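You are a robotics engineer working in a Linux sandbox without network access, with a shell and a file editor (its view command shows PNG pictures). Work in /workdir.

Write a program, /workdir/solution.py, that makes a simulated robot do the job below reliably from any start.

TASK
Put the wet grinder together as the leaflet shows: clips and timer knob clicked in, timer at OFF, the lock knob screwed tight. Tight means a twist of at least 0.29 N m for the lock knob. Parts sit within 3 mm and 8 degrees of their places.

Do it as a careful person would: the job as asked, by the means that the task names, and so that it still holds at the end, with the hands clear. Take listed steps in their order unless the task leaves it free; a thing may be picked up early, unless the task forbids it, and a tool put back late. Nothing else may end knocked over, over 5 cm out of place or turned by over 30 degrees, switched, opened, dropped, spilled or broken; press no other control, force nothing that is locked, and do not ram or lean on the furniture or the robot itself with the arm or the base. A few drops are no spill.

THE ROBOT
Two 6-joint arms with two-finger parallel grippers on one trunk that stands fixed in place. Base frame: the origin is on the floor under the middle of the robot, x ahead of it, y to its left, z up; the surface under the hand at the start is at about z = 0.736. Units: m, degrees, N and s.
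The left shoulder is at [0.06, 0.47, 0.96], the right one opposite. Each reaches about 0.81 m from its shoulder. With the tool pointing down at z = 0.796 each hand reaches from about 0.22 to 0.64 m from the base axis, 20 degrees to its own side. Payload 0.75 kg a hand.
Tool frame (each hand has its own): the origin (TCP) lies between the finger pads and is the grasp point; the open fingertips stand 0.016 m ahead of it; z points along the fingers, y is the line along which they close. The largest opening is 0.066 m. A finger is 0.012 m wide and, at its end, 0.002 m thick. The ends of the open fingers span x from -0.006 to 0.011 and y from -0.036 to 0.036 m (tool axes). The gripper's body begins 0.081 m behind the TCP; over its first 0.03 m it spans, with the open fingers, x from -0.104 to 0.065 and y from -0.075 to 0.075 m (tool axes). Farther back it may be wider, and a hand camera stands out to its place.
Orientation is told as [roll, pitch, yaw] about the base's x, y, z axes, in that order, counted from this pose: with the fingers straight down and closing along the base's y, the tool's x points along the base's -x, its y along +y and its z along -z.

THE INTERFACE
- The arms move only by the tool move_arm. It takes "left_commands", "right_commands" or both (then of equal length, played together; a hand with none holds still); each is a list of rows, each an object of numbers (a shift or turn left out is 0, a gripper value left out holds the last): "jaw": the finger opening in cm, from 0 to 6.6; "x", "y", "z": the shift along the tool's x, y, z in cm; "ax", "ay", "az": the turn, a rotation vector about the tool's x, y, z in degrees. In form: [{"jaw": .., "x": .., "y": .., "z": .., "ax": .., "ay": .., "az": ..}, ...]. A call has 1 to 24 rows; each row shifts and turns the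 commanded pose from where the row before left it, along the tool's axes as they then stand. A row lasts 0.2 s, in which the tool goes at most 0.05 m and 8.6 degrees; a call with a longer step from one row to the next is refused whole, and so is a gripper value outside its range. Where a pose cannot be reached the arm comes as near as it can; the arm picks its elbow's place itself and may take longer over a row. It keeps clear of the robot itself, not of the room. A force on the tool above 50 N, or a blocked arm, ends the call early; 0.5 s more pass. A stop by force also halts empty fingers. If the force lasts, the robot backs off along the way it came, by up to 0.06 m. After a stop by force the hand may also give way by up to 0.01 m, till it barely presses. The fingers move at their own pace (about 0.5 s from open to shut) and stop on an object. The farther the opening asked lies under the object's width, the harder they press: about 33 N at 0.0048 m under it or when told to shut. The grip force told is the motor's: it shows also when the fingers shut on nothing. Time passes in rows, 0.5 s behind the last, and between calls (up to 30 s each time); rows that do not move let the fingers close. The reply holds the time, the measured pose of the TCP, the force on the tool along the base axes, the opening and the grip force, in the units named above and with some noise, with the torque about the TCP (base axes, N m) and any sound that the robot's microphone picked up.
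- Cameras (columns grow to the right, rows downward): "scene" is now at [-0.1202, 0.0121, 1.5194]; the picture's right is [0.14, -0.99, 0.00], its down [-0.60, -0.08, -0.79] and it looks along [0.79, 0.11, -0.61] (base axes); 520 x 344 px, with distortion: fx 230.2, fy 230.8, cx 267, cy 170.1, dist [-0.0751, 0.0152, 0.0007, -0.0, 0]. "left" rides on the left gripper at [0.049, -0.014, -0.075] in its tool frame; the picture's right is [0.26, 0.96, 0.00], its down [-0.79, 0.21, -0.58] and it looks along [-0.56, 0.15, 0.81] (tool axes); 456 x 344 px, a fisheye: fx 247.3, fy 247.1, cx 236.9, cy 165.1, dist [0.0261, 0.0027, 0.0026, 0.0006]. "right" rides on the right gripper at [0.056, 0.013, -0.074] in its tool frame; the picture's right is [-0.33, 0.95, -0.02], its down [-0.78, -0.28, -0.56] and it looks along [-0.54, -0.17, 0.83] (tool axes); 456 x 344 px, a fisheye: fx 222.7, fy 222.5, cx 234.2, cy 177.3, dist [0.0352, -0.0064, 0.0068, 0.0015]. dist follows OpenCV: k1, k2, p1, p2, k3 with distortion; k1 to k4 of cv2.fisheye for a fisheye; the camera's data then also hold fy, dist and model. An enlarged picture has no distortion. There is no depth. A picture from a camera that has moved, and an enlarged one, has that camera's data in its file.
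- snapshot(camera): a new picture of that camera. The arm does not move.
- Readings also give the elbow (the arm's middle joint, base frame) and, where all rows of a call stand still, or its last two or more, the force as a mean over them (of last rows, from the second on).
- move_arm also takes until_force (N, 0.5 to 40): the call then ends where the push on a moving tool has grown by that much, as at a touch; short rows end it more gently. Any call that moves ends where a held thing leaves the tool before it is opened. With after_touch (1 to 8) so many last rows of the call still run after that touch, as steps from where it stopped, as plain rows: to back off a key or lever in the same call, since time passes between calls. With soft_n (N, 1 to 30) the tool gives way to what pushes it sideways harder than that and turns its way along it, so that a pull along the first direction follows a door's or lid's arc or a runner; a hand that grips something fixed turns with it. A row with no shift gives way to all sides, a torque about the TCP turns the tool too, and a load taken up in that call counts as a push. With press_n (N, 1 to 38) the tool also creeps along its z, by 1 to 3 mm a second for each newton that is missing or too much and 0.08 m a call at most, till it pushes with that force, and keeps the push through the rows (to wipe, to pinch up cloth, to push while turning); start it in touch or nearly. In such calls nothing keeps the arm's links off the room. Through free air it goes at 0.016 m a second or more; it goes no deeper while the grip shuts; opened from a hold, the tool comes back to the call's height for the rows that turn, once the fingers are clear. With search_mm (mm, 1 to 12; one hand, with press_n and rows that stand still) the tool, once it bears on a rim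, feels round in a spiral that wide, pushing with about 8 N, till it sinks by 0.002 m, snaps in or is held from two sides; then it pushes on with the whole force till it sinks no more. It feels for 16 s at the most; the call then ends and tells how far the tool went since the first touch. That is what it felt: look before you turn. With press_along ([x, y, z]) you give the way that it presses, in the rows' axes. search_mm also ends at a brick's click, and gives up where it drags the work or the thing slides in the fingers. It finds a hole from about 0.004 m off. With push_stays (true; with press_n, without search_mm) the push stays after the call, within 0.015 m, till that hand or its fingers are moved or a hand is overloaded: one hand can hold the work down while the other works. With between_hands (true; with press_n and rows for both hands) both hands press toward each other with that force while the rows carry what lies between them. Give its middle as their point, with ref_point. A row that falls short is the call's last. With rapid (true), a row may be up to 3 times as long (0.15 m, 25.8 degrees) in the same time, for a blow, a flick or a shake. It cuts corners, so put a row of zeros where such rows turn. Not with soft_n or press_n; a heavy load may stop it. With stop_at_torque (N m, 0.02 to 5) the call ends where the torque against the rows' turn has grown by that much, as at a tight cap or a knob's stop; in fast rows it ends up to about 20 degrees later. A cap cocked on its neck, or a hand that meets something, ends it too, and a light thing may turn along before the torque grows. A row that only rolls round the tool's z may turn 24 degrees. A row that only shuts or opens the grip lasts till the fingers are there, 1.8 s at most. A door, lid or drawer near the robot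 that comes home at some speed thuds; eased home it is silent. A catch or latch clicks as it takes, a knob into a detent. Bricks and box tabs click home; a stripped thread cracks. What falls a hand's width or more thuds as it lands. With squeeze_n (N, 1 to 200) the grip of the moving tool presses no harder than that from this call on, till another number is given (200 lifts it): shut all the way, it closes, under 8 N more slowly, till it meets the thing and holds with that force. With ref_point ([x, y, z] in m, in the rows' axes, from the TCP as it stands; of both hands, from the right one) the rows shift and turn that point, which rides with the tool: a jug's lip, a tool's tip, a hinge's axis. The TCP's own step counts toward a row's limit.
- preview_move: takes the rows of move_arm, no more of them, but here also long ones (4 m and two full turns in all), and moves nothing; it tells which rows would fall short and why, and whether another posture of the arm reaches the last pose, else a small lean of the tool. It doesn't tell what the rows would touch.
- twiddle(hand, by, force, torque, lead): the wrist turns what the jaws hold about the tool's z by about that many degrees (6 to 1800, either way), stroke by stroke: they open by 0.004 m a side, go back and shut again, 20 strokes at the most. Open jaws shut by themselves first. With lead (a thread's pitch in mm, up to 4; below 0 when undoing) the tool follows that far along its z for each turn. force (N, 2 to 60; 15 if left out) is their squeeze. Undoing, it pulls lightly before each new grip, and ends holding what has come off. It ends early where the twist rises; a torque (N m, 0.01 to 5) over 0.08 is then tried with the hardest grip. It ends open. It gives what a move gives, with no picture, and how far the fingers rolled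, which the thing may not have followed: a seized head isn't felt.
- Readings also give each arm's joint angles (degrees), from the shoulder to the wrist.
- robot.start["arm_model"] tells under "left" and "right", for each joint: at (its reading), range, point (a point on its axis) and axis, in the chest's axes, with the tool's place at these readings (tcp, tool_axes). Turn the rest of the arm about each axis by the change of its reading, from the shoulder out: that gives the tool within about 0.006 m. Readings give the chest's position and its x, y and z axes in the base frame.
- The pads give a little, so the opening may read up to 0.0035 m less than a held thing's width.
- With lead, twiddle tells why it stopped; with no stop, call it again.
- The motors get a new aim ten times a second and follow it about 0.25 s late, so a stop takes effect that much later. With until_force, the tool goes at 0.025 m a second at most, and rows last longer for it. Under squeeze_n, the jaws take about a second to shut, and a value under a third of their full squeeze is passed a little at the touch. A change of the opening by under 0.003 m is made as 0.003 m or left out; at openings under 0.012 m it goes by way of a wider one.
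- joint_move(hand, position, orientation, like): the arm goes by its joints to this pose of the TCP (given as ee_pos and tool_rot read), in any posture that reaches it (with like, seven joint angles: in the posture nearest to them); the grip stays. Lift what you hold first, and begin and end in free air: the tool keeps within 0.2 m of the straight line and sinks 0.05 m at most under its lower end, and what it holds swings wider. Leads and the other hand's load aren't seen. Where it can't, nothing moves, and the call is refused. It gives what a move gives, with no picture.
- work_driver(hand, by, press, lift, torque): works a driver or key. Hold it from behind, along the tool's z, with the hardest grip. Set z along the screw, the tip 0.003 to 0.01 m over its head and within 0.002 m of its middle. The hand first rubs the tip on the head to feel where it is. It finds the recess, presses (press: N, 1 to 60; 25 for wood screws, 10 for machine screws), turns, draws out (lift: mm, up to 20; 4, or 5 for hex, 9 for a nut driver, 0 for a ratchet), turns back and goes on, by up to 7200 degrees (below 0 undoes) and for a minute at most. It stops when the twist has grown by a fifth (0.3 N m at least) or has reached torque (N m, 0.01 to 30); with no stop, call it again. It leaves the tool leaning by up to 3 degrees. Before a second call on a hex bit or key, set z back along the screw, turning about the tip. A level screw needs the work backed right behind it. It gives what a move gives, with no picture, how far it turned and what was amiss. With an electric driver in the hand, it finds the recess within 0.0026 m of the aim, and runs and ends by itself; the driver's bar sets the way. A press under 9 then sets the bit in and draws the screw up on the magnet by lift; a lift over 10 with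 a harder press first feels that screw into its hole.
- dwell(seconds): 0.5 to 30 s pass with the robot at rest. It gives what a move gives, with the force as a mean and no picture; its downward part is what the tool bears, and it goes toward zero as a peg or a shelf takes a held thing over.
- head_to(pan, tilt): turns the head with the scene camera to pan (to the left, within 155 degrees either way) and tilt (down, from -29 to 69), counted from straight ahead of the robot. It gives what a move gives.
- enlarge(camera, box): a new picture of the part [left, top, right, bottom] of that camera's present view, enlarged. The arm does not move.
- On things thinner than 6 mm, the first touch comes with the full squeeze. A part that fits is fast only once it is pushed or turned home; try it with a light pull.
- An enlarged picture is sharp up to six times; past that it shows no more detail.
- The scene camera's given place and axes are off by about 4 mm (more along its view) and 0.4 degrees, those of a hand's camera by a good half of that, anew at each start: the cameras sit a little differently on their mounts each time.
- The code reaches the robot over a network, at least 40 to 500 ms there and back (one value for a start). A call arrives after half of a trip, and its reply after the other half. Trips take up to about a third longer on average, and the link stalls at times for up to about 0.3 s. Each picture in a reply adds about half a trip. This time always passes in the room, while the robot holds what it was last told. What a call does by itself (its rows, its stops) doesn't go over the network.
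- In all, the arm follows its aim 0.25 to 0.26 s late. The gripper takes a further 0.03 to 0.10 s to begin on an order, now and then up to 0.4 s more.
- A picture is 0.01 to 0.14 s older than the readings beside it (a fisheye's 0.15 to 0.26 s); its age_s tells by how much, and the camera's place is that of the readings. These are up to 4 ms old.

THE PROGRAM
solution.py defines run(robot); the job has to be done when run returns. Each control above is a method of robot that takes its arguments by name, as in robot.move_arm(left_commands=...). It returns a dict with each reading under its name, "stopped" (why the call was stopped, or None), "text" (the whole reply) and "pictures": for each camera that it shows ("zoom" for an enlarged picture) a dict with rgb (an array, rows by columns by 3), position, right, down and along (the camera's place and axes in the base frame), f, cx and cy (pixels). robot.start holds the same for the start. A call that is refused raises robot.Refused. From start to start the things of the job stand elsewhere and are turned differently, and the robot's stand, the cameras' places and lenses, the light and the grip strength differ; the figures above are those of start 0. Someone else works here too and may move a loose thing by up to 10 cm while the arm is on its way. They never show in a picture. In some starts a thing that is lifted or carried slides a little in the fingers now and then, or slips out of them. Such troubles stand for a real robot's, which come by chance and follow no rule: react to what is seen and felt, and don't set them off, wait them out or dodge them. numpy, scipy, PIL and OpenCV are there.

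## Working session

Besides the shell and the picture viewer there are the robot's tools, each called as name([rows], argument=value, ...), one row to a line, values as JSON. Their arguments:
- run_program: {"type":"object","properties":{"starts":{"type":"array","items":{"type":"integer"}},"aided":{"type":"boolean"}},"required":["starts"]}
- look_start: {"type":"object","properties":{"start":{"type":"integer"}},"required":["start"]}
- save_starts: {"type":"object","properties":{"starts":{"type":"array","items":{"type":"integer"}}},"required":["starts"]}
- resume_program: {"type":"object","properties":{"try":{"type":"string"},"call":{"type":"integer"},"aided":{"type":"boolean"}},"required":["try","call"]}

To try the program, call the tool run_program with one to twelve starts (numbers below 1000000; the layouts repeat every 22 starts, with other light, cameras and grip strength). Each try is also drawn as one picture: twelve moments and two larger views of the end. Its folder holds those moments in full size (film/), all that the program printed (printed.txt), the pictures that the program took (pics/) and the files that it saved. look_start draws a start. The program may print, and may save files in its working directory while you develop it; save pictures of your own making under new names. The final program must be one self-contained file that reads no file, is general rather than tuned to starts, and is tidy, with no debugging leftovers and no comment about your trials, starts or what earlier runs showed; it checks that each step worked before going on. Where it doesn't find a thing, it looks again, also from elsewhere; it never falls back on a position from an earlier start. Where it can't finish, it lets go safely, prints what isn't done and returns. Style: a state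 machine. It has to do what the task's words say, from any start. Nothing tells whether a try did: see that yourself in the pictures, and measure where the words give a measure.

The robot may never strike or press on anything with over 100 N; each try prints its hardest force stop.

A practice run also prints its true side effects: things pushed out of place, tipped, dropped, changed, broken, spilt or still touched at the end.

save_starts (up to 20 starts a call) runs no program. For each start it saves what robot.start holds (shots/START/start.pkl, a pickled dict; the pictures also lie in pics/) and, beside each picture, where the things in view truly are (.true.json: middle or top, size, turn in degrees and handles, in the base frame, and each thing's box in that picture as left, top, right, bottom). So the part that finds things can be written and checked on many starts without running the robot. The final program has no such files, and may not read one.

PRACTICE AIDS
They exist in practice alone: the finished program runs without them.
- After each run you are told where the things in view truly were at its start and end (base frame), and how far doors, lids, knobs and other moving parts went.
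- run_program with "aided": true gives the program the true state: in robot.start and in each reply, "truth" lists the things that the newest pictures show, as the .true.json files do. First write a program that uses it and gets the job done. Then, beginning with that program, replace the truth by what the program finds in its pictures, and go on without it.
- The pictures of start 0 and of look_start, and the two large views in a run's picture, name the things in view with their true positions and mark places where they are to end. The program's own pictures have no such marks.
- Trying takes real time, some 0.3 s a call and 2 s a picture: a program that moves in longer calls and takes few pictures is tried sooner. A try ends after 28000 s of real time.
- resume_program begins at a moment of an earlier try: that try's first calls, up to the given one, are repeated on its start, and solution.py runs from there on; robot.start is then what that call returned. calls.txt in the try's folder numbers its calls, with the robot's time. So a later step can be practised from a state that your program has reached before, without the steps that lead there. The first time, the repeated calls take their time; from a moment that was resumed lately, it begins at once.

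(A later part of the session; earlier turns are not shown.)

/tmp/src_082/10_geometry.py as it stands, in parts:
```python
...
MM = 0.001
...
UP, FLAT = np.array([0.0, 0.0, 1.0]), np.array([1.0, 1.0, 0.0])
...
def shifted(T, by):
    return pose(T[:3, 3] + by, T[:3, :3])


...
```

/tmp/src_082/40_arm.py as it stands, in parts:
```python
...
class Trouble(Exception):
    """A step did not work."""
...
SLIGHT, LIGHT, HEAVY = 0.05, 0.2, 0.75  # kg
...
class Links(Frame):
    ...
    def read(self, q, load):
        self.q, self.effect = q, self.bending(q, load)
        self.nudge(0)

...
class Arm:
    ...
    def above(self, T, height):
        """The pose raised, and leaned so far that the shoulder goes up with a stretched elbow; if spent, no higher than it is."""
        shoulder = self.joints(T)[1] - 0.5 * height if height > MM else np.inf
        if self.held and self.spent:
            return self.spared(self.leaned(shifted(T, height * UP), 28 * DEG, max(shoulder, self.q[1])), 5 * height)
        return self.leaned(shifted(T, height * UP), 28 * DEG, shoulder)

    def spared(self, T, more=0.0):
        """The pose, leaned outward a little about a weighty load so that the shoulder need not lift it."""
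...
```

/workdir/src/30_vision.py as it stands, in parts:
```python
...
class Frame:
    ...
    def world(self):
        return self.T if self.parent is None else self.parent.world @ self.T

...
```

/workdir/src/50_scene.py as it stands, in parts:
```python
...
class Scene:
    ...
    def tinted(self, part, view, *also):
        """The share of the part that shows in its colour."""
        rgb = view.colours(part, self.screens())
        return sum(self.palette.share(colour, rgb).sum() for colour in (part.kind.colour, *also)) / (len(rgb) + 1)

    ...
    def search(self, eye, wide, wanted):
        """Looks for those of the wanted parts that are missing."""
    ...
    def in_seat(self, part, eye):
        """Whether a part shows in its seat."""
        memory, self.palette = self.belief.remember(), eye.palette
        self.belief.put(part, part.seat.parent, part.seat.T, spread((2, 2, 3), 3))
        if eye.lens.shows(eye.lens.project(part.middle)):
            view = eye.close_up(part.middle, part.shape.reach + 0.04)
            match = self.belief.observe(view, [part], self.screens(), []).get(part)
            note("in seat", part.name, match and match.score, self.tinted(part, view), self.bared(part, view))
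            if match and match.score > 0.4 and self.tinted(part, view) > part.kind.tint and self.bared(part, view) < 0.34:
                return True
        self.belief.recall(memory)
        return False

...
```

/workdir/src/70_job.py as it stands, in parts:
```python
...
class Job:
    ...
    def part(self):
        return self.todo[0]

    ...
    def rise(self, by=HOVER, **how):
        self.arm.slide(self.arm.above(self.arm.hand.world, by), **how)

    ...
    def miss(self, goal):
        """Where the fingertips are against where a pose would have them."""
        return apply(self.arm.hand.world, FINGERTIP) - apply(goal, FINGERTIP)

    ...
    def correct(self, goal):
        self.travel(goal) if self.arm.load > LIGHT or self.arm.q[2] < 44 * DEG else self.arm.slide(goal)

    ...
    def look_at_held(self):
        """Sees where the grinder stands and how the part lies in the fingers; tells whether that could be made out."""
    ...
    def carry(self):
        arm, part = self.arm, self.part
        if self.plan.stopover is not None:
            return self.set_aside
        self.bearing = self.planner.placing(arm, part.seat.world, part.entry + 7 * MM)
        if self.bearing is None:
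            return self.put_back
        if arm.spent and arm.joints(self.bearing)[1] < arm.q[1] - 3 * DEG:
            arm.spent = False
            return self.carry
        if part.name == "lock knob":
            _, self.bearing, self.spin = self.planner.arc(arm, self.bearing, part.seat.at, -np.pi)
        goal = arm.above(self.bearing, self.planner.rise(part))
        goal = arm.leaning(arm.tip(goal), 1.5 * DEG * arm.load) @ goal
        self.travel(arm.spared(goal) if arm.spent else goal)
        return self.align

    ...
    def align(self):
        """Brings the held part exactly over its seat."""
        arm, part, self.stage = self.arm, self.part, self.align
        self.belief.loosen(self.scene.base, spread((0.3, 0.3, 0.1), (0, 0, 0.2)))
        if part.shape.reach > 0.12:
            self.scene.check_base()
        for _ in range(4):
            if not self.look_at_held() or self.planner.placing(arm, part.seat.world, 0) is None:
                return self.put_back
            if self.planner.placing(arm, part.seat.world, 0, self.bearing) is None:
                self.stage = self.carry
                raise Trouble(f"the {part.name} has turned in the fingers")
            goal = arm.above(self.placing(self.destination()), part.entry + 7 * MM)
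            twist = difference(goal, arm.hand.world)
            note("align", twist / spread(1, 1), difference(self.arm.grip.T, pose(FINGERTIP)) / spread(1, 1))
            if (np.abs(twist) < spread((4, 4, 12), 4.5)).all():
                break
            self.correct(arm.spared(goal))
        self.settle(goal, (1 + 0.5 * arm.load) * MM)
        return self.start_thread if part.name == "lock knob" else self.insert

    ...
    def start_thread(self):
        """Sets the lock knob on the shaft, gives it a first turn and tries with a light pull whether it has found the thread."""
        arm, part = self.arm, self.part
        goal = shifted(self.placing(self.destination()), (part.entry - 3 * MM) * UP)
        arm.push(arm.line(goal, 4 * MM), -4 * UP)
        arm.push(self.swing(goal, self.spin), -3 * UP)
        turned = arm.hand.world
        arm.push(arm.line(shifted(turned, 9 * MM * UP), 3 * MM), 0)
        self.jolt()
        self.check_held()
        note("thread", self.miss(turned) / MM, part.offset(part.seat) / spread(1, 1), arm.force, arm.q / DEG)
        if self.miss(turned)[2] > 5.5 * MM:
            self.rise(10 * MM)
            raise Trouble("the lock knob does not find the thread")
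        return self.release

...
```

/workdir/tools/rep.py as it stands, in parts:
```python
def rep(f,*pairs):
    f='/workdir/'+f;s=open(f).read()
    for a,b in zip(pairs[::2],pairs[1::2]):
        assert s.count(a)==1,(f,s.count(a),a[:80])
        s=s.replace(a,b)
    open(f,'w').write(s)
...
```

View /tmp/m.png

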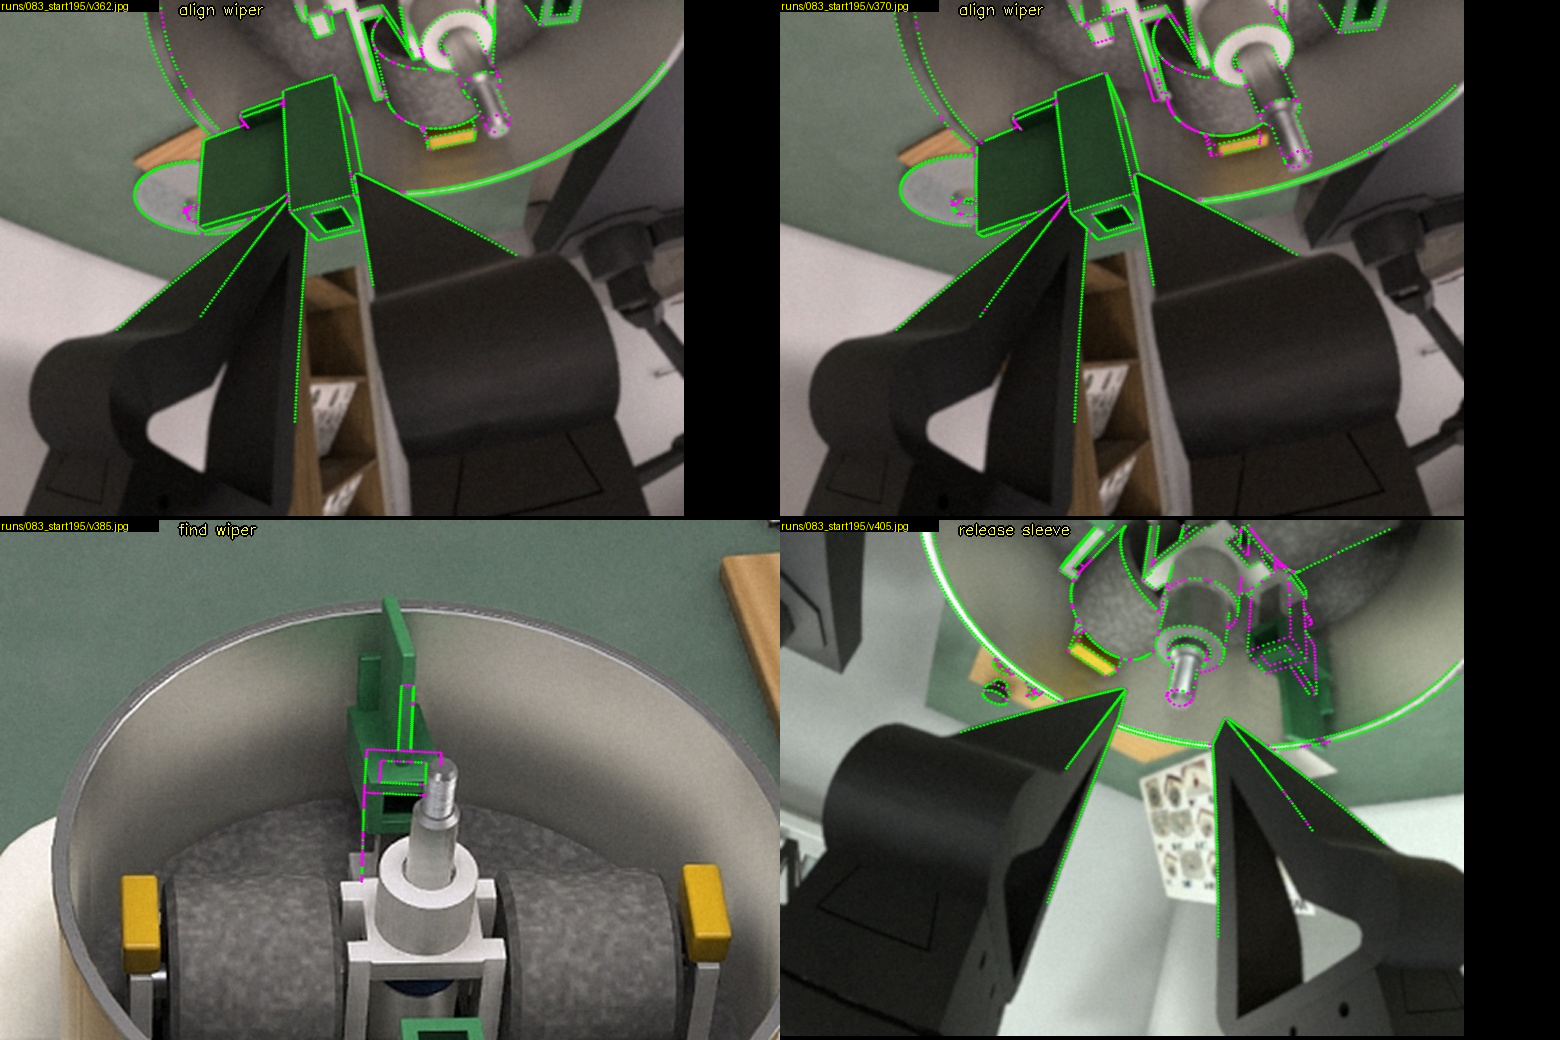

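```bash
cd /workdir && grep "in seat" runs/0[5-8]*/log.txt | grep -v cover | cut -c6-110; grep -h "in seat cover" runs/0[6-8]*/log.txt | awk '{print $6}' | sort -n | tr '\n' ' '; grep "in seat cover\|seated cover" runs/083_start195/log.txt;  grep -h "seated cover" runs/0[78]*/log.txt | awk '{print $6,$7,$8,$9,$10}' | tr '\n' ';' | cut -c1-1500
```

```text
057_start18/log.txt:113 217s in seat drum 0.105 0.587 0.13
057_start18/log.txt:119 225s in seat drum 0.094 0.469 0.611
057_start18/log.txt:126 236s in seat drum 0.031 0.605 0.225
057_start18/log.txt:133 241s in seat drum 0.077 0.801 0.036
057_start18/log.txt:142 254s in seat drum 0.154 0.31 0.394
057_start18/log.txt:150 263s in seat drum 0.151 0.137 0.694
057_start18/log.txt:155 268s in seat drum 0.33 0.324 0.7
057_start18/log.txt:163 281s in seat drum 0.119 0.0 0.0
057_start18/log.txt:172 287s in seat drum 0.058 0.062 0.755
065_start73/log.txt:331 622s in seat wiper 0.081 0.006 0.101
065_start73/log.txt:388 715s in seat wiper 0.08 0.048 0.147
065_start73/log.txt:392 722s in seat wiper 0.062 0.179 0.144
065_start73/log.txt:395 726s in seat wiper 0.391 0.0 0.56
065_start73/log.txt:399 731s in seat wiper 0.053 0.012 0.189
065_start73/log.txt:408 746s in seat wiper -0.011 0.446 0.313
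065_start73/log.txt:412 753s in seat wiper 0.144 0.122 0.096
065_start73/log.txt:418 762s in seat wiper None 0.0 0.0
065_start73/log.txt:425 768s in seat wiper 0.175 0.018 0.429
065_start73/log.txt:429 775s in seat wiper 0.244 0.02 0.325
065_start73/log.txt:432 779s in seat wiper 0.066 0.094 0.533
065_start73/log.txt:436 786s in seat wiper 0.052 0.122 0.414
065_start73/log.txt:445 802s in seat wiper 0.132 0.064 0.329
065_start73/log.txt:449 808s in seat wiper 0.096 0.368 -0.088
065_start73/log.txt:462 825s in seat wiper 0.155 0.024 0.341
065_start73/log.txt:466 833s in seat wiper 0.151 0.111 0.088
065_start73/log.txt:470 840s in seat wiper 0.049 0.341 0.256
065_start73/log.txt:474 845s in seat wiper 0.247 0.03 0.096
065_start73/log.txt:480 856s in seat wiper None 0.0 0.0
065_start73/log.txt:485 864s in seat wiper 0.137 0.335 0.005
065_start73/log.txt:490 873s in seat wiper 0.024 0.254 0.122
065_start73/log.txt:503 891s in seat wiper 0.16 0.02 0.308
065_start73/log.txt:507 898s in seat wiper 0.061 0.195 0.234
065_start73/log.txt:510 902s in seat wiper 0.406 0.0 0.571
065_start73/log.txt:513 905s in seat wiper 0.075 0.043 0.359
065_start73/log.txt:522 921s in seat wiper 0.017 0.464 0.252
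065_start73/log.txt:526 927s in seat wiper 0.192 0.134 0.077
065_start73/log.txt:531 935s in seat wiper None 0.0 0.0
065_start73/log.txt:538 941s in seat wiper 0.151 0.02 0.33
065_start73/log.txt:542 948s in seat wiper 0.245 0.006 0.322
065_start73/log.txt:545 952s in seat wiper 0.106 0.097 0.447
065_start73/log.txt:550 962s in seat wiper 0.136 0.153 0.212
065_start73/log.txt:559 977s in seat wiper 0.119 0.069 0.328
065_start73/log.txt:563 984s in seat wiper 0.077 0.275 -0.148
065_start73/log.txt:576 1001s in seat wiper 0.202 0.02 0.307
065_start73/log.txt:580 1009s in seat wiper -0.003 0.125 0.041
065_start73/log.txt:584 1015s in seat wiper 0.011 0.328 0.233
065_start73/log.txt:588 1021s in seat wiper 0.215 0.021 0.158
065_start73/log.txt:593 1031s in seat wiper None 0.0 0.0
065_start73/log.txt:598 1039s in seat wiper 0.151 0.338 -0.003
065_start73/log.txt:603 1047s in seat wiper 0.04 0.264 0.125
065_start73/log.txt:616 1066s in seat wiper 0.175 0.02 0.296
065_start73/log.txt:620 1074s in seat wiper 0.056 0.174 0.382
065_start73/log.txt:624 1079s in seat wiper 0.392 0.0 0.564
065_start73/log.txt:627 1082s in seat wiper 0.091 0.031 0.366
065_start73/log.txt:636 1098s in seat wiper 0.038 0.459 0.299
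065_start73/log.txt:640 1104s in seat wiper 0.173 0.136 0.066
065_start73/log.txt:645 1112s in seat wiper None 0.0 0.0
065_start73/log.txt:652 1118s in seat wiper 0.152 0.02 0.326
065_start73/log.txt:656 1125s in seat wiper 0.267 0.052 0.386
065_start73/log.txt:659 1129s in seat wiper 0.1 0.092 0.41
065_start73/log.txt:664 1138s in seat wiper 0.076 0.143 0.336
065_start73/log.txt:673 1154s in seat wiper 0.182 0.068 0.381
065_start73/log.txt:677 1160s in seat wiper 0.238 0.395 -0.131
068_start73/log.txt:388 713s in seat wiper 0.07 0.049 0.157
068_start73/log.txt:392 721s in seat wiper 0.111 0.162 0.402
068_start73/log.txt:397 729s in seat wiper 0.811 0.042 0.003
068_start73/log.txt:403 743s in seat wiper 0.153 0.136 0.349
068_start73/log.txt:413 761s in seat wiper 0.042 0.437 0.229
068_start73/log.txt:417 767s in seat wiper 0.097 0.118 0.073
068_start73/log.txt:422 775s in seat wiper None 0.0 0.0
068_start73/log.txt:429 781s in seat wiper 0.158 0.015 0.462
068_start73/log.txt:434 792s in seat wiper 0.13 0.207 0.622
068_start73/log.txt:440 804s in seat wiper 0.088 0.087 0.521
068_start73/log.txt:444 812s in seat wiper 0.203 0.162 0.475
068_start73/log.txt:456 836s in seat wiper 0.1 0.18 0.256
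068_start73/log.txt:461 848s in seat wiper 0.072 0.094 0.249
068_start73/log.txt:474 868s in seat wiper 0.183 0.016 0.454
068_start73/log.txt:479 879s in seat wiper 0.232 0.158 0.485
068_start73/log.txt:485 893s in seat wiper 0.358 0.003 0.531
068_start73/log.txt:491 908s in seat wiper 0.223 0.224 0.499
068_start73/log.txt:499 927s in seat wiper None 0.0 0.0
068_start73/log.txt:505 939s in seat wiper None 0.0 0.0
068_start73/log.txt:510 951s in seat wiper 0.217 0.088 0.402
068_start73/log.txt:523 970s in seat wiper 0.135 0.014 0.463
068_start73/log.txt:527 979s in seat wiper 0.124 0.155 0.397
068_start73/log.txt:532 987s in seat wiper None 0.0 0.0
068_start73/log.txt:555 1034s in seat wiper 0.175 0.016 0.446
068_start73/log.txt:560 1045s in seat wiper 0.228 0.154 0.49
068_start73/log.txt:566 1059s in seat wiper 0.151 0.105 0.457
068_start73/log.txt:572 1073s in seat wiper 0.096 0.299 0.561
068_start73/log.txt:577 1083s in seat wiper 0.085 0.016 0.49
068_start73/log.txt:586 1099s in seat wiper 0.17 0.072 0.562
068_start73/log.txt:592 1114s in seat wiper 0.07 0.0 0.0
068_start73/log.txt:599 1126s in seat wiper None 0.0 0.0
069_start73/log.txt:388 713s in seat wiper 0.07 0.048 0.162
069_start73/log.txt:392 721s in seat wiper 0.128 0.212 0.143
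069_start73/log.txt:397 730s in seat wiper 0.795 0.059 -0.0
069_start73/log.txt:411 759s in seat wiper 0.149 0.014 0.458
069_start73/log.txt:416 770s in seat wiper 0.099 0.223 0.509
069_start73/log.txt:422 782s in seat wiper 0.213 0.062 0.397
069_start73/log.txt:426 788s in seat wiper 0.018 0.305 0.08
069_start73/log.txt:431 798s in seat wiper 0.123 0.071 0.302
069_start73/log.txt:438 813s in seat wiper None 0.0 0.0
069_start73/log.txt:443 822s in seat wiper 0.196 0.073 0.569
069_start73/log.txt:448 832s in seat wiper 0.101 0.224 0.354
069_start73/log.txt:463 854s in seat wiper 0.151 0.015 0.436
069_start73/log.txt:468 864s in seat wiper 0.236 0.169 0.454
069_start73/log.txt:482 892s in seat wiper 0.139 0.013 0.443
069_start73/log.txt:486 901s in seat wiper 0.116 0.158 0.356
069_start73/log.txt:494 920s in seat wiper None 0.0 0.0
069_start73/log.txt:501 936s in seat wiper 0.157 0.342 0.394
069_start73/log.txt:506 948s in seat wiper 0.093 0.07 0.386
069_start73/log.txt:517 968s in seat wiper 0.139 0.05 0.483
069_start73/log.txt:523 979s in seat wiper 0.118 0.111 0.435
070_start73/log.txt:388 713s in seat wiper 0.073 0.049 0.16
070_start73/log.txt:419 784s in seat wiper 0.218 0.172 0.206
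071_start76/log.txt:257 604s in seat clip 0.824 0.802 0.032
073_start84/log.txt:160 279s in seat drum 0.041 0.425 0.553
073_start84/log.txt:167 286s in seat drum 0.078 0.38 0.646
073_start84/log.txt:175 296s in seat drum 0.232 0.376 0.195
073_start84/log.txt:180 301s in seat drum 0.072 0.502 0.449
073_start84/log.txt:196 318s in seat drum 0.11 0.709 0.028
073_start84/log.txt:201 324s in seat drum 0.208 0.082 0.712
073_start84/log.txt:210 333s in seat drum 0.01 0.302 0.504
073_start84/log.txt:222 341s in seat drum 0.059 0.066 0.729
073_start84/log.txt:229 346s in seat drum 0.123 0.447 0.729
073_start84/log.txt:238 356s in seat drum 0.068 0.212 0.736
073_start84/log.txt:244 362s in seat drum 0.147 0.121 0.48
073_start84/log.txt:261 380s in seat drum 0.048 0.564 0.719
073_start84/log.txt:267 385s in seat drum 0.181 0.039 0.707
074_start86/log.txt:434 783s in seat clip 0.454 0.02 0.252
074_start86/log.txt:438 789s in seat clip 0.235 0.0 0.318
074_start86/log.txt:444 800s in seat clip 0.51 0.058 0.487
074_start86/log.txt:449 812s in seat clip 0.27 0.504 0.211
074_start86/log.txt:458 828s in seat clip None 0.0 0.0
074_start86/log.txt:461 833s in seat clip 0.232 0.0 0.285
074_start86/log.txt:467 842s in seat clip None 0.0 0.0
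074_start86/log.txt:475 850s in seat clip 0.459 0.021 0.2
074_start86/log.txt:479 857s in seat clip 0.502 0.252 0.463
074_start86/log.txt:485 868s in seat clip None 0.0 0.0
074_start86/log.txt:488 873s in seat clip 0.257 0.112 0.0
074_start86/log.txt:498 892s in seat clip 0.2 0.0 0.435
074_start86/log.txt:502 902s in seat clip 0.571 0.132 0.476
074_start86/log.txt:515 920s in seat clip 0.455 0.019 0.216
074_start86/log.txt:519 927s in seat clip 0.358 0.189 0.244
074_start86/log.txt:526 944s in seat clip 0.467 0.482 0.542
074_start86/log.txt:530 956s in seat clip 0.305 0.595 0.344
074_start86/log.txt:536 971s in seat clip 0.81 0.0 0.0
074_start86/log.txt:542 983s in seat clip 0.491 0.002 0.54
074_start86/log.txt:546 993s in seat clip 0.475 0.103 0.474
074_start86/log.txt:553 1005s in seat clip None 0.0 0.0
074_start86/log.txt:562 1012s in seat clip 0.452 0.021 0.228
074_start86/log.txt:566 1019s in seat clip 0.219 0.001 0.33
074_start86/log.txt:572 1031s in seat clip 0.535 0.104 0.422
074_start86/log.txt:576 1041s in seat clip 0.211 0.484 0.191
074_start86/log.txt:585 1058s in seat clip None 0.0 0.0
074_start86/log.txt:589 1063s in seat clip 0.245 0.0 0.304
074_start86/log.txt:595 1072s in seat clip None 0.0 0.0
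074_start86/log.txt:603 1079s in seat clip 0.458 0.021 0.21
074_start86/log.txt:607 1087s in seat clip 0.459 0.245 0.416
074_start86/log.txt:613 1098s in seat clip None 0.0 0.0
074_start86/log.txt:616 1103s in seat clip 0.207 0.112 0.0
074_start86/log.txt:626 1122s in seat clip 0.214 0.0 0.579
074_start86/log.txt:630 1132s in seat clip 0.555 0.127 0.441
074_start86/log.txt:643 1150s in seat clip 0.457 0.025 0.274
074_start86/log.txt:647 1157s in seat clip 0.397 0.185 0.301
074_start86/log.txt:660 1187s in seat clip 0.456 0.025 0.272
074_start86/log.txt:664 1194s in seat clip 0.19 0.0 0.33
074_start86/log.txt:668 1198s in seat clip 0.863 0.0 0.19
074_start86/log.txt:675 1211s in seat clip None 0.0 0.0
074_start86/log.txt:679 1220s in seat clip 0.363 0.172 0.512
074_start86/log.txt:688 1236s in seat clip 0.433 0.049 0.406
074_start86/log.txt:694 1250s in seat clip 0.541 0.002 0.314
074_start86/log.txt:706 1266s in seat clip 0.444 0.014 0.231
074_start86/log.txt:710 1274s in seat clip 0.491 0.251 0.455
074_start86/log.txt:715 1283s in seat clip None 0.0 0.0
074_start86/log.txt:720 1292s in seat clip 0.19 0.016 0.0
074_start86/log.txt:728 1312s in seat clip 0.772 0.0 0.0
074_start86/log.txt:733 1322s in seat clip 0.447 0.024 0.493
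074_start86/log.txt:738 1333s in seat clip None 0.0 0.0
074_start86/log.txt:744 1343s in seat clip None 0.0 0.0
074_start86/log.txt:753 1350s in seat clip 0.456 0.025 0.255
074_start86/log.txt:757 1358s in seat clip 0.391 0.184 0.297
074_start86/log.txt:762 1369s in seat clip 0.198 0.0 0.418
074_start86/log.txt:769 1382s in seat clip None 0.0 0.0
074_start86/log.txt:774 1391s in seat clip 0.292 0.069 0.282
074_start86/log.txt:784 1408s in seat clip 0.541 0.215 0.357
074_start86/log.txt:789 1419s in seat clip 0.289 0.0 0.629
074_start86/log.txt:796 1431s in seat clip None 0.0 0.0
074_start86/log.txt:804 1438s in seat clip 0.456 0.014 0.234
074_start86/log.txt:808 1445s in seat clip 0.429 0.0 0.342
074_start86/log.txt:812 1449s in seat clip 0.869 0.0 0.173
074_start86/log.txt:819 1462s in seat clip None 0.0 0.0
074_start86/log.txt:823 1471s in seat clip 0.397 0.19 0.524
074_start86/log.txt:832 1487s in seat clip 0.358 0.027 0.395
074_start86/log.txt:838 1500s in seat clip 0.497 0.001 0.294
074_start86/log.txt:850 1517s in seat clip 0.456 0.024 0.254
074_start86/log.txt:854 1524s in seat clip 0.383 0.23 0.462
074_start86/log.txt:859 1534s in seat clip None 0.0 0.0
074_start86/log.txt:864 1543s in seat clip 0.076 0.016 0.0
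074_start86/log.txt:868 1551s in seat clip 0.381 0.397 0.564
074_start86/log.txt:873 1563s in seat clip 0.739 0.0 0.0
074_start86/log.txt:878 1573s in seat clip 0.267 0.193 0.431
074_start86/log.txt:883 1585s in seat clip None 0.0 0.0
074_start86/log.txt:889 1594s in seat clip None 0.0 0.0
076_start113/log.txt:251 512s in seat clip 0.787 0.402 0.053
077_start114/log.txt:261 534s in seat clip 0.205 0.0 0.266
077_start114/log.txt:265 541s in seat clip 0.583 0.0 0.202
077_start114/log.txt:269 550s in seat clip 0.57 0.015 0.115
077_start114/log.txt:273 561s in seat clip 0.414 0.001 0.289
077_start114/log.txt:289 600s in seat clip 0.195 0.0 0.079
077_start114/log.txt:294 611s in seat clip 0.413 0.0 0.216
077_start114/log.txt:298 623s in seat clip 0.567 0.0 0.113
077_start114/log.txt:303 640s in seat clip 0.383 0.0 0.006
077_start114/log.txt:307 649s in seat clip 0.263 0.0 0.041
077_start114/log.txt:312 658s in seat clip None 0.0 0.0
077_start114/log.txt:317 666s in seat clip 0.289 0.024 0.157
077_start114/log.txt:323 679s in seat clip 0.256 0.0 0.372
077_start114/log.txt:331 696s in seat clip None 0.0 0.0
077_start114/log.txt:340 706s in seat clip 0.182 0.0 0.119
077_start114/log.txt:344 714s in seat clip 0.558 0.0 0.337
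077_start114/log.txt:348 724s in seat clip 0.43 0.001 0.301
077_start114/log.txt:352 736s in seat clip 0.225 0.0 0.258
077_start114/log.txt:356 746s in seat clip None 0.0 0.0
077_start114/log.txt:365 763s in seat clip 0.131 0.0 -0.006
077_start114/log.txt:370 774s in seat clip 0.217 0.0 0.298
077_start114/log.txt:388 801s in seat clip 0.198 0.0 0.112
077_start114/log.txt:393 812s in seat clip 0.402 0.0 0.309
077_start114/log.txt:398 822s in seat clip 0.237 0.0 0.205
077_start114/log.txt:401 827s in seat clip 0.45 0.0 0.408
077_start114/log.txt:405 836s in seat clip 0.269 0.15 0.335
077_start114/log.txt:410 848s in seat clip None 0.0 0.0
077_start114/log.txt:415 858s in seat clip 0.548 0.0 0.188
077_start114/log.txt:420 864s in seat clip 0.185 0.0 0.137
077_start114/log.txt:432 887s in seat clip None 0.0 0.0
077_start114/log.txt:441 895s in seat clip 0.218 0.0 0.22
077_start114/log.txt:446 907s in seat clip 0.567 0.0 0.254
077_start114/log.txt:450 919s in seat clip 0.591 0.0 0.267
077_start114/log.txt:455 936s in seat clip 0.334 0.0 0.128
077_start114/log.txt:459 945s in seat clip 0.223 0.0 0.004
077_start114/log.txt:464 954s in seat clip None 0.0 0.0
077_start114/log.txt:469 962s in seat clip 0.252 0.002 0.303
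077_start114/log.txt:474 975s in seat clip 0.211 0.0 0.355
077_start114/log.txt:484 993s in seat clip None 0.0 0.0
077_start114/log.txt:493 1001s in seat clip 0.207 0.0 0.223
077_start114/log.txt:497 1010s in seat clip 0.601 0.0 0.409
077_start114/log.txt:501 1020s in seat clip 0.467 0.004 0.355
077_start114/log.txt:505 1032s in seat clip 0.218 0.0 0.252
077_start114/log.txt:509 1043s in seat clip None 0.0 0.0
077_start114/log.txt:518 1060s in seat clip 0.181 0.0 0.104
077_start114/log.txt:523 1071s in seat clip 0.239 0.0 0.292
077_start114/log.txt:540 1098s in seat clip 0.206 0.0 0.238
077_start114/log.txt:545 1110s in seat clip 0.428 0.0 0.262
077_start114/log.txt:550 1120s in seat clip 0.216 0.0 0.246
077_start114/log.txt:553 1126s in seat clip 0.531 0.0 0.443
077_start114/log.txt:557 1134s in seat clip 0.364 0.23 0.43
077_start114/log.txt:564 1152s in seat clip None 0.0 0.0
077_start114/log.txt:569 1162s in seat clip 0.595 0.0 0.367
077_start114/log.txt:574 1168s in seat clip 0.206 0.0 0.363
077_start114/log.txt:585 1190s in seat clip None 0.0 0.0
077_start114/log.txt:596 1207s in seat clip 0.225 0.0 0.242
077_start114/log.txt:601 1219s in seat clip 0.562 0.0 -0.074
077_start114/log.txt:615 1247s in seat clip 0.262 0.0 0.198
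077_start114/log.txt:619 1256s in seat clip 0.242 0.0 0.043
077_start114/log.txt:624 1266s in seat clip None 0.0 0.0
077_start114/log.txt:629 1274s in seat clip 0.276 0.02 0.32
077_start114/log.txt:635 1287s in seat clip 0.173 0.0 0.383
077_start114/log.txt:643 1308s in seat clip None 0.0 0.0
077_start114/log.txt:653 1318s in seat clip 0.207 0.0 0.249
077_start114/log.txt:657 1326s in seat clip 0.611 0.0 0.365
077_start114/log.txt:669 1348s in seat clip 0.143 0.0 0.286
077_start114/log.txt:673 1359s in seat clip None 0.0 0.0
077_start114/log.txt:682 1376s in seat clip 0.123 0.0 0.13
077_start114/log.txt:687 1387s in seat clip 0.283 0.0 0.298
077_start114/log.txt:704 1415s in seat clip 0.213 0.0 0.26
077_start114/log.txt:709 1427s in seat clip 0.446 0.0 0.372
077_start114/log.txt:716 1441s in seat clip None 0.0 0.0
077_start114/log.txt:724 1453s in seat clip 0.332 0.0 0.306
077_start114/log.txt:728 1461s in seat clip 0.357 0.235 0.502
077_start114/log.txt:734 1477s in seat clip None 0.0 0.0
077_start114/log.txt:739 1487s in seat clip 0.454 0.0 0.327
077_start114/log.txt:743 1494s in seat clip 0.224 0.0 0.329
077_start114/log.txt:754 1516s in seat clip None 0.0 0.0
077_start116/log.txt:352 706s in seat clip 0.465 0.0 0.509
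077_start116/log.txt:356 714s in seat clip 0.335 0.0 0.396
077_start116/log.txt:362 725s in seat clip 0.329 0.0 0.43
077_start116/log.txt:367 741s in seat clip 0.147 0.0 0.178
077_start116/log.txt:374 762s in seat clip 0.816 0.0 0.0
077_start116/log.txt:380 775s in seat clip 0.619 0.0 0.11
077_start116/log.txt:385 790s in seat clip 0.388 0.0 0.341
077_start116/log.txt:392 801s in seat clip None 0.0 0.0
077_start116/log.txt:402 809s in seat clip 0.47 0.0 0.493
077_start116/log.txt:406 816s in seat clip 0.381 0.0 0.335
077_start116/log.txt:413 830s in seat clip 0.321 0.0 0.427
077_start116/log.txt:418 842s in seat clip 0.154 0.0 0.077
077_start116/log.txt:428 864s in seat clip None 0.0 0.0
077_start116/log.txt:434 871s in seat clip 0.248 0.0 0.492
077_start116/log.txt:442 884s in seat clip None 0.0 0.0
077_start116/log.txt:453 894s in seat clip 0.47 0.0 0.465
077_start116/log.txt:457 902s in seat clip 0.313 0.0 0.551
077_start116/log.txt:464 915s in seat clip None 0.0 0.0
077_start116/log.txt:468 922s in seat clip 0.227 0.0 0.0
077_start116/log.txt:478 940s in seat clip 0.505 0.0 0.152
077_start116/log.txt:484 957s in seat clip 0.27 0.0 0.331
077_start116/log.txt:501 981s in seat clip 0.48 0.0 0.492
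077_start116/log.txt:505 989s in seat clip 0.254 0.0 0.336
077_start116/log.txt:511 1001s in seat clip 0.29 0.0 0.48
077_start116/log.txt:515 1012s in seat clip 0.179 0.0 0.161
077_start116/log.txt:521 1028s in seat clip 0.796 0.0 0.0
077_start116/log.txt:527 1041s in seat clip 0.626 0.0 0.17
077_start116/log.txt:532 1056s in seat clip 0.301 0.0 0.423
077_start116/log.txt:538 1067s in seat clip None 0.0 0.0
077_start116/log.txt:548 1076s in seat clip 0.465 0.0 0.544
077_start116/log.txt:552 1083s in seat clip 0.027 0.0 0.357
077_start116/log.txt:559 1097s in seat clip 0.269 0.0 0.359
077_start116/log.txt:564 1109s in seat clip 0.082 0.0 0.173
077_start116/log.txt:574 1131s in seat clip None 0.0 0.0
077_start116/log.txt:580 1139s in seat clip 0.185 0.0 0.206
077_start116/log.txt:587 1150s in seat clip None 0.0 0.0
077_start116/log.txt:598 1160s in seat clip 0.452 0.0 0.533
077_start116/log.txt:602 1168s in seat clip 0.305 0.0 0.39
077_start116/log.txt:608 1180s in seat clip None 0.0 0.0
077_start116/log.txt:612 1187s in seat clip 0.207 0.0 0.0
077_start116/log.txt:622 1206s in seat clip 0.509 0.0 0.133
077_start116/log.txt:628 1222s in seat clip 0.239 0.0 0.378
077_start116/log.txt:644 1244s in seat clip 0.445 0.0 0.555
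077_start116/log.txt:648 1252s in seat clip 0.285 0.0 0.558
077_start116/log.txt:654 1264s in seat clip 0.312 0.0 0.536
077_start116/log.txt:658 1275s in seat clip 0.137 0.0 0.198
077_start116/log.txt:664 1292s in seat clip 0.74 0.0 0.0
077_start116/log.txt:670 1304s in seat clip 0.661 0.0 0.177
077_start116/log.txt:675 1319s in seat clip 0.311 0.0 0.476
077_start116/log.txt:682 1331s in seat clip None 0.0 0.0
077_start116/log.txt:692 1340s in seat clip 0.421 0.0 0.546
077_start116/log.txt:696 1348s in seat clip 0.066 0.0 0.377
077_start116/log.txt:704 1361s in seat clip 0.31 0.0 0.468
077_start116/log.txt:709 1373s in seat clip 0.145 0.0 0.158
077_start116/log.txt:718 1391s in seat clip None 0.0 0.0
077_start116/log.txt:724 1399s in seat clip 0.226 0.0 0.199
077_start116/log.txt:732 1410s in seat clip None 0.0 0.0
077_start116/log.txt:742 1420s in seat clip 0.474 0.0 0.538
077_start116/log.txt:746 1428s in seat clip 0.34 0.0 0.602
077_start116/log.txt:752 1441s in seat clip None 0.0 0.0
077_start116/log.txt:756 1447s in seat clip 0.197 0.0 0.0
077_start116/log.txt:766 1465s in seat clip 0.497 0.0 0.207
077_start116/log.txt:772 1482s in seat clip 0.273 0.0 0.49
077_start119/log.txt:211 417s in seat clip 0.443 0.0 0.184
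079_start131/log.txt:348 657s in seat clip 0.524 0.002 0.181
079_start131/log.txt:354 669s in seat clip 0.558 0.208 0.319
079_start131/log.txt:359 679s in seat clip 0.369 0.298 0.254
079_start131/log.txt:364 695s in seat clip 0.272 0.016 0.336
079_start131/log.txt:373 712s in seat clip 0.172 0.0 0.0
079_start131/log.txt:376 717s in seat clip 0.174 0.01 -0.03
079_start131/log.txt:385 731s in seat clip None 0.0 0.0
079_start131/log.txt:396 741s in seat clip 0.503 0.002 0.194
079_start131/log.txt:403 757s in seat clip 0.481 0.018 0.023
079_start131/log.txt:407 765s in seat clip 0.45 0.144 0.414
079_start131/log.txt:412 778s in seat clip 0.45 0.242 0.136
079_start131/log.txt:426 819s in seat clip 0.472 0.114 0.287
079_start131/log.txt:438 855s in seat clip 0.478 0.111 0.267
079_start131/log.txt:453 893s in seat clip 0.546 0.001 0.177
079_start131/log.txt:459 906s in seat clip 0.493 0.003 0.228
079_start131/log.txt:463 915s in seat clip 0.396 0.002 0.189
079_start131/log.txt:467 920s in seat clip None 0.0 0.0
079_start131/log.txt:471 929s in seat clip 0.367 0.166 0.467
079_start131/log.txt:476 941s in seat clip None 0.0 0.0
079_start131/log.txt:481 950s in seat clip 0.481 0.038 0.414
079_start131/log.txt:494 979s in seat clip 0.435 0.001 0.144
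079_start131/log.txt:499 988s in seat clip 0.687 0.002 0.123
079_start131/log.txt:513 1013s in seat clip 0.308 0.002 0.175
079_start131/log.txt:518 1022s in seat clip 0.516 0.001 0.113
079_start131/log.txt:528 1040s in seat clip 0.32 0.374 0.524
079_start131/log.txt:534 1053s in seat clip 0.157 0.0 0.02
079_start131/log.txt:544 1068s in seat clip None 0.0 0.0
079_start131/log.txt:554 1078s in seat clip 0.437 0.001 0.151
079_start131/log.txt:559 1087s in seat clip None 0.0 0.0
079_start131/log.txt:573 1110s in seat clip 0.249 0.002 0.167
079_start131/log.txt:577 1120s in seat clip 0.464 0.043 0.55
079_start131/log.txt:587 1141s in seat clip None 0.0 0.0
079_start131/log.txt:593 1153s in seat clip 0.119 0.0 0.191
079_start131/log.txt:608 1173s in seat clip 0.474 0.001 0.15
079_start131/log.txt:613 1181s in seat clip 0.405 0.0 -0.007
079_start131/log.txt:636 1223s in seat clip 0.249 0.0 0.212
079_start131/log.txt:641 1232s in seat clip 0.042 0.003 0.01
079_start131/log.txt:655 1256s in seat clip 0.178 0.002 0.428
079_start131/log.txt:676 1321s in seat clip 0.306 0.0 0.008
079_start131/log.txt:681 1329s in seat clip 0.534 0.001 0.053
079_start131/log.txt:684 1332s in seat clip None 0.0 0.0
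079_start131/log.txt:688 1338s in seat clip None 0.0 0.0
079_start131/log.txt:692 1346s in seat clip 0.505 0.003 0.351
079_start131/log.txt:697 1358s in seat clip None 0.0 0.0
079_start131/log.txt:702 1367s in seat clip 0.234 0.024 0.553
079_start131/log.txt:709 1378s in seat clip 0.236 0.0 0.426
079_start139/log.txt:611 1130s in seat timer knob None 0.0 0.0
079_start139/log.txt:614 1136s in seat timer knob None 0.0 0.0
079_start139/log.txt:617 1141s in seat timer knob 0.764 0.779 0.078
082_start164/log.txt:379 780s in seat lock knob 0.196 0.259 0.504
082_start164/log.txt:401 824s in seat lock knob 0.208 0.262 0.516
082_start164/log.txt:423 867s in seat lock knob 0.201 0.264 0.526
082_start164/log.txt:445 910s in seat lock knob 0.215 0.266 0.542
082_start164/log.txt:468 954s in seat lock knob 0.184 0.263 0.515
083_start195/log.txt:385 708s in seat wiper 0.414 0.787 -0.001
0.517 0.683 0.705 0.71 0.723 0.723 0.734 0.735 0.736 0.736 0.737 0.74 0.741 0.743 0.743 0.746 0.747 0.748 0.75 0.753 0.754 0.755 0.756 0.758 0.759 0.761 0.761 0.761 0.762 0.763 0.766 0.766 0.767 0.767 0.769 0.769 0.769 0.772 0.773 0.775 0.776 0.777 0.778 0.779 0.781 0.782 0.783 0.784 0.785 0.785 0.79 0.79 0.791 0.793 0.798 0.8 0.802 0.813 567 1081s seated cover True [0.4, -6.4, 0.4, -11.4, -10.9, -0.2]
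587 1120s seated cover True [5.0, 0.9, 0.3, 0.3, -0.8, -0.1]
615 1160s seated cover True [1.4, -1.0, -0.0, -0.6, 0.5, -0.3]
645 1213s in seat cover 0.781 0.729 0.153
[-0.482, -0.038, -0.056, -0.26, -0.27,;[0.15, 0.633, 0.213, -0.099, -0.335,;[0.439, 0.827, 0.08, -0.231, -0.17,;[-2.2, 1.3, 0.1, -0.0, -0.0,;[0.282, -0.189, 0.174, 0.134, 0.288,;[0.5, -1.8, -0.0, 0.4, 0.3,;[0.841, -0.082, -0.019, -0.342, -0.265,;[-0.318, -0.361, 0.165, -0.438, -0.211,;[0.337, 0.153, 0.064, -0.264, -0.277,;[-0.346, -0.537, -0.018, 0.293, 0.219,;[-2.0, -1.1, 0.1, 0.2, -0.4,;[-0.7, -1.0, 0.3, -0.0, -0.5,;[0.302, 0.706, -0.016, -0.202, -0.28,;[0.137, -0.066, 0.168, -0.317, -0.183,;[-0.462, 0.116, 0.134, -0.326, -0.09,;[0.186, -0.353, 0.028, -0.363, -0.395,;[-0.2, 1.4, 0.1, -0.4, 0.1,;[0.0, -1.3, -0.0, 0.3, 0.3,;[0.317, -0.015, 0.068, -0.01, -0.129,;[-1.0, 0.5, 0.1, -0.3, -0.3,;[0.821, -0.164, -0.011, 0.266, 0.288,;[-0.9, -0.1, -0.2, -0.3, -0.3,;[-0.199, -0.164, -0.192, -0.241, 0.191,;[0.453, 0.391, 0.081, 0.063, -0.256,;[-0.191, 0.309, 0.103, -0.39, -0.319,;[-0.1, -1.2, 0.1, 0.4, 0.3,;[-0.032, -0.072, -0.032, 0.582, 0.294,;[-0.467, -0.457, 0.177, -0.325, -0.273,;[-1.3, 0.6, 0.2, -0.1, -0.5,;[-0.3, 2.0, -0.0, -0.1, -0.3,;[0.71, 0.729, 0.026, -0.135, -0.282,;[0.124, 0.264, -0.032, -0.292, -0.124,;[0.9, 0.4, 0.1, -0.4, -0.1,;[0.203, -0.689, 0.135, 0.099, 0.384,;[-0.539, 0.54, 0.076, -0.721, -0.157,;[0.372, -0.21, -0.017, -0.228, -0.223,;[-1.7, 0.5, -0.2, -0.8, 0.8,;[-0.1, 2.3, 0.3, -0.2, -0.1,;[0.638, -0.786, 0.045, 0.253, 0.262,;[-0.175, -0.161, 0.063, 0.26, 0.292,;[0.363, -0.131, 0.03, 0.27, 0.242,;[-0.184, -0.756, 0.245, 0.431, 0.564,;[0.325, 0.791, -0.026, -0.20
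```

```bash
cd /workdir && cat > /tmp/a.py <<'E'
import glob,re,numpy as np
# scores of done wipers/clips in later looks; and first align twist for wipers
for f in sorted(glob.glob('/workdir/runs/0[78]*/log.txt')):
    L=open(f).read().splitlines();st='';S=[];A=[];first=False
    for l in L:
        m=re.search(r'== (\w+) (\w+)',l)
        if m:
            st=m[2];first=m[1]=='align'
        if st in('sleeve','washer','lock'):
            S+=[(float(a),int(b)) for a,b in re.findall(r'wipe:(-?[\d.]+)/(\d+)',l) if int(b)>60 and float(a)<.25]
        m=re.search(r's align \[([^\]]*)\]',l)
        if m and st=='wiper':
            t=[float(x) for x in m[1].split(',')];A.append('%s%.0f/%.0f'%('|' if first else '',np.hypot(t[0],t[1]),t[2]));first=False
    if A: print(f.split('/')[3],len(S),sorted(set(S))[:3],' '.join(A))
E
python /tmp/a.py | cut -c1-150
```

```text
070_start73 0 [] |3/-43 12/-4 |3/-57 9/-1 7/-5 8/-12
071_start75 0 [] |2/-36 1/-2 |1/-32 0/2
071_start76 0 [] |2/-40 0/0 |2/-34 1/-0
071_start77 0 [] |0/-34 2/4 |3/-4 |2/-3 |2/-34 1/1 |1/-0
071_start78 0 [] |1/-38 0/-2 |1/-37 0/0
071_start79 0 [] |3/-37 1/-1 |1/-35 1/-0
071_start80 3 [(0.12, 172), (0.12, 173), (0.15, 87)] |1/-38 1/-2 |2/-37 0/-0
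073_start82 0 [] |3/-36 0/2 |2/-39 1/1
073_start83 0 [] |0/-38 1/-0 |1/-36 1/1
073_start87 0 [] |0/-39 1/-1 |2/-36 1/1
073_start95 0 [] |2/-34 1/-1 |2/-35 1/-1 |3/1
074_start106 0 [] |1/-27 2/-2 |4/-36 0/0
074_start84 0 [] |2/-37 1/5 |3/-36 1/1
074_start85 0 [] |2/-37 1/1 |0/-37 1/-1
074_start98 0 [] |1/-35 1/-1 |2/-41 2/0
076_start108 0 [] |1/-35 1/1 |1/-35 2/-1
076_start109 0 [] |1/-40 1/-2 |1/-34 2/1 |1/-0 |2/0
076_start110 0 [] |1/-38 0/-0 |1/-39 1/-2
076_start111 0 [] |3/-40 1/-2 |2/-37 2/-0
076_start112 0 [] |2/-36 2/1 |2/-35 1/-4
076_start113 0 [] |3/-30 1/-0 |1/-2 |2/-33 1/1
077_start117 0 [] |4/-36 2/-0 |3/-35 1/-0
077_start118 0 [] |2/-34 1/1 |2/-37 1/-0
077_start120 0 [] |3/-41 1/-2 |4/-31 1/-2
078_start121 0 [] |1/-34 0/-2 |2/-33 0/-1
078_start122 0 [] |2/-36 2/1 |2/-36 1/1
078_start123 0 [] |2/-40 1/-2 |1/-37 1/-1
078_start124 0 [] |1/-36 1/4 |1/-37 0/1
078_start125 0 [] |2/-37 2/1 |2/-39 1/-2
078_start128 0 [] |2/-36 1/-0 |5/-39 1/-0
078_start129 0 [] |1/-39 1/-1 |1/-37 0/0
079_start130 0 [] |1/-32 0/0 |1/-32 1/1
079_start132 0 [] |0/-38 1/-4 |1/-39 1/-1
079_start136 0 [] |1/-37 1/1 |1/-36 1/-1
079_start139 0 [] |2/-34 1/-0 |1/-36 0/1
079_start142 0 [] |2/-39 1/1 |1/-37 1/-0
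079_start150 0 [] |1/-35 1/1 |3/-37 1/2
082_start151 0 [] |3/-37 2/-3 |3/-40 3/1
082_start152 0 [] |2/-38 1/-5 |1/-37 2/-2
082_start155 0 [] |3/-37 1/-2 |2/-37 2/0
082_start164 0 [] |2/-35 0/1 |1/-34 1/3
082_start168 0 [] |1/-37 2/1 |3/-38 1/-1
083_start177 0 [] |2/-26 1/-4 |3/-37 0/2
083_start183 0 [] |2/-36 1/-1 |2/-35 1/-1
083_start186 0 [] |2/-37 1/-1 |1/-35 2/0
083_start189 0 [] |4/-36 1/-1 |2/-35 1/-1
083_start194 0 [] |1/-37 1/0 |0/-31 2/-2
083_start195 20 [(0.12, 100), (0.13, 166), (0.13, 167)] |3/-41 1/-1 |3/-37 4/-22 4/-23 4/-23
083_start196 0 [] |2/-37 1/-1 |2/-34 0/0
```

```bash
cd /workdir && cat > /tmp/e.py <<'E'
from rep import rep
rep('src/70_job.py',
'''        goal = arm.above(self.bearing, self.planner.rise(part))
''','''        inward = -8 * MM * part.seat.world[:3, 0] * (part.name == "wiper")  # its blade has to pass the drum's rim
        goal = arm.above(shifted(self.bearing, inward), self.planner.rise(part))
''',
'''        for _ in range(4):
            if not self.look_at_held() or''','''        for attempt in range(4):
            if not self.look_at_held() or''',
'''                break
            self.correct(arm.spared(goal))
''','''                break
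            if attempt and twist[2] < -15 * MM and arm.load < LIGHT:
                self.stage = self.carry
                self.rise(15 * MM, free=False)
                raise Trouble(f"the {part.name} has caught on its way down")
            self.correct(arm.spared(goal))
''',
'shifted(turned, 9 * MM * UP), 3 * MM)','shifted(turned, 6 * MM * UP), 3 * MM)',
'self.miss(turned)[2] > 5.5 * MM','self.miss(turned)[2] > 2.5 * MM')
rep('src/50_scene.py','match.score > 0.4 and self.tinted(part, view) > part.kind.tint','match.score > 0.5 and self.tinted(part, view) > part.kind.tint')
E
PYTHONPATH=tools python /tmp/e.py; python tools/seg.py 083_start194 108 132 | cut -c1-130; python tools/seg.py 083_start189 284 298 | cut -c1-130;  python tools/mont.py /tmp/m.png 2 1.0 $(ls runs/083_start194/v11[0-5].jpg | tail -1) runs/083_start194/v12[5-9].jpg
```

```text
109 found sleeve 0.67 0.0 [0.602, 0.39, 0.761]
109 plan collar right 0.667 20.1 False 0.0
109 == pick collar
111 look 9 coll:0.90/112 crad:0.40/225
115 at grip [2.9, 2.7, 2.9]
115 TROUBLE the fingers did not get hold of the collar
119 look 2 base:0.79/190
119 plan collar right 1.3 19.8 False 0.0
119 == pick collar
122 look 2 coll:0.81/111
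123 at grip [-0.103, -0.853, -0.29]
124 width 22.3 23.4
125 == carry collar
127 == align collar
128 look 4 base:0.59/89 coll:0.81/104 cove:0.39/90
128 held [173.8]
128 align [1.6, -0.4, 1.5, 0.4, 0.3, 0.1] [-0.3, -0.2, 0.6, 0.2, -1.5, -0.2]
131 == insert collar
132 insert 0 [1.1, 0.6, -4.8] [2.7, 2.0, 4.9]
284 == insert clip
285 insert 0 [1.6, -0.7, 0.6] [6.8, 12.6, 13.1]
286 snug 1 -0.231 [0.4, 0.4, 1.7] [-9.0, -17.2, 2.4]
287 snug 3 0.391 [-0.122, 0.855, 0.848] [-4.4, -10.0, 6.2]
287 == release clip
288 look 9 base:0.80/175 crad:0.48/370 ston:0.32/53 clip:0.87/47
288 held [171.2]
289 look 5 base:0.91/22 drum:0.35/115 crad:0.22/115 clip:0.80/92
291 TROUBLE the right arm was stopped: stopped in row 4 (right hand): the held thing left the tool; the commanded pose is now the 
297 look 6 base:0.81/171 crad:0.62/288 ston:0.35/74
297 == click clip
297 == turn_cradle clip
297 stroke right -45.0 -45.0 10.4
```

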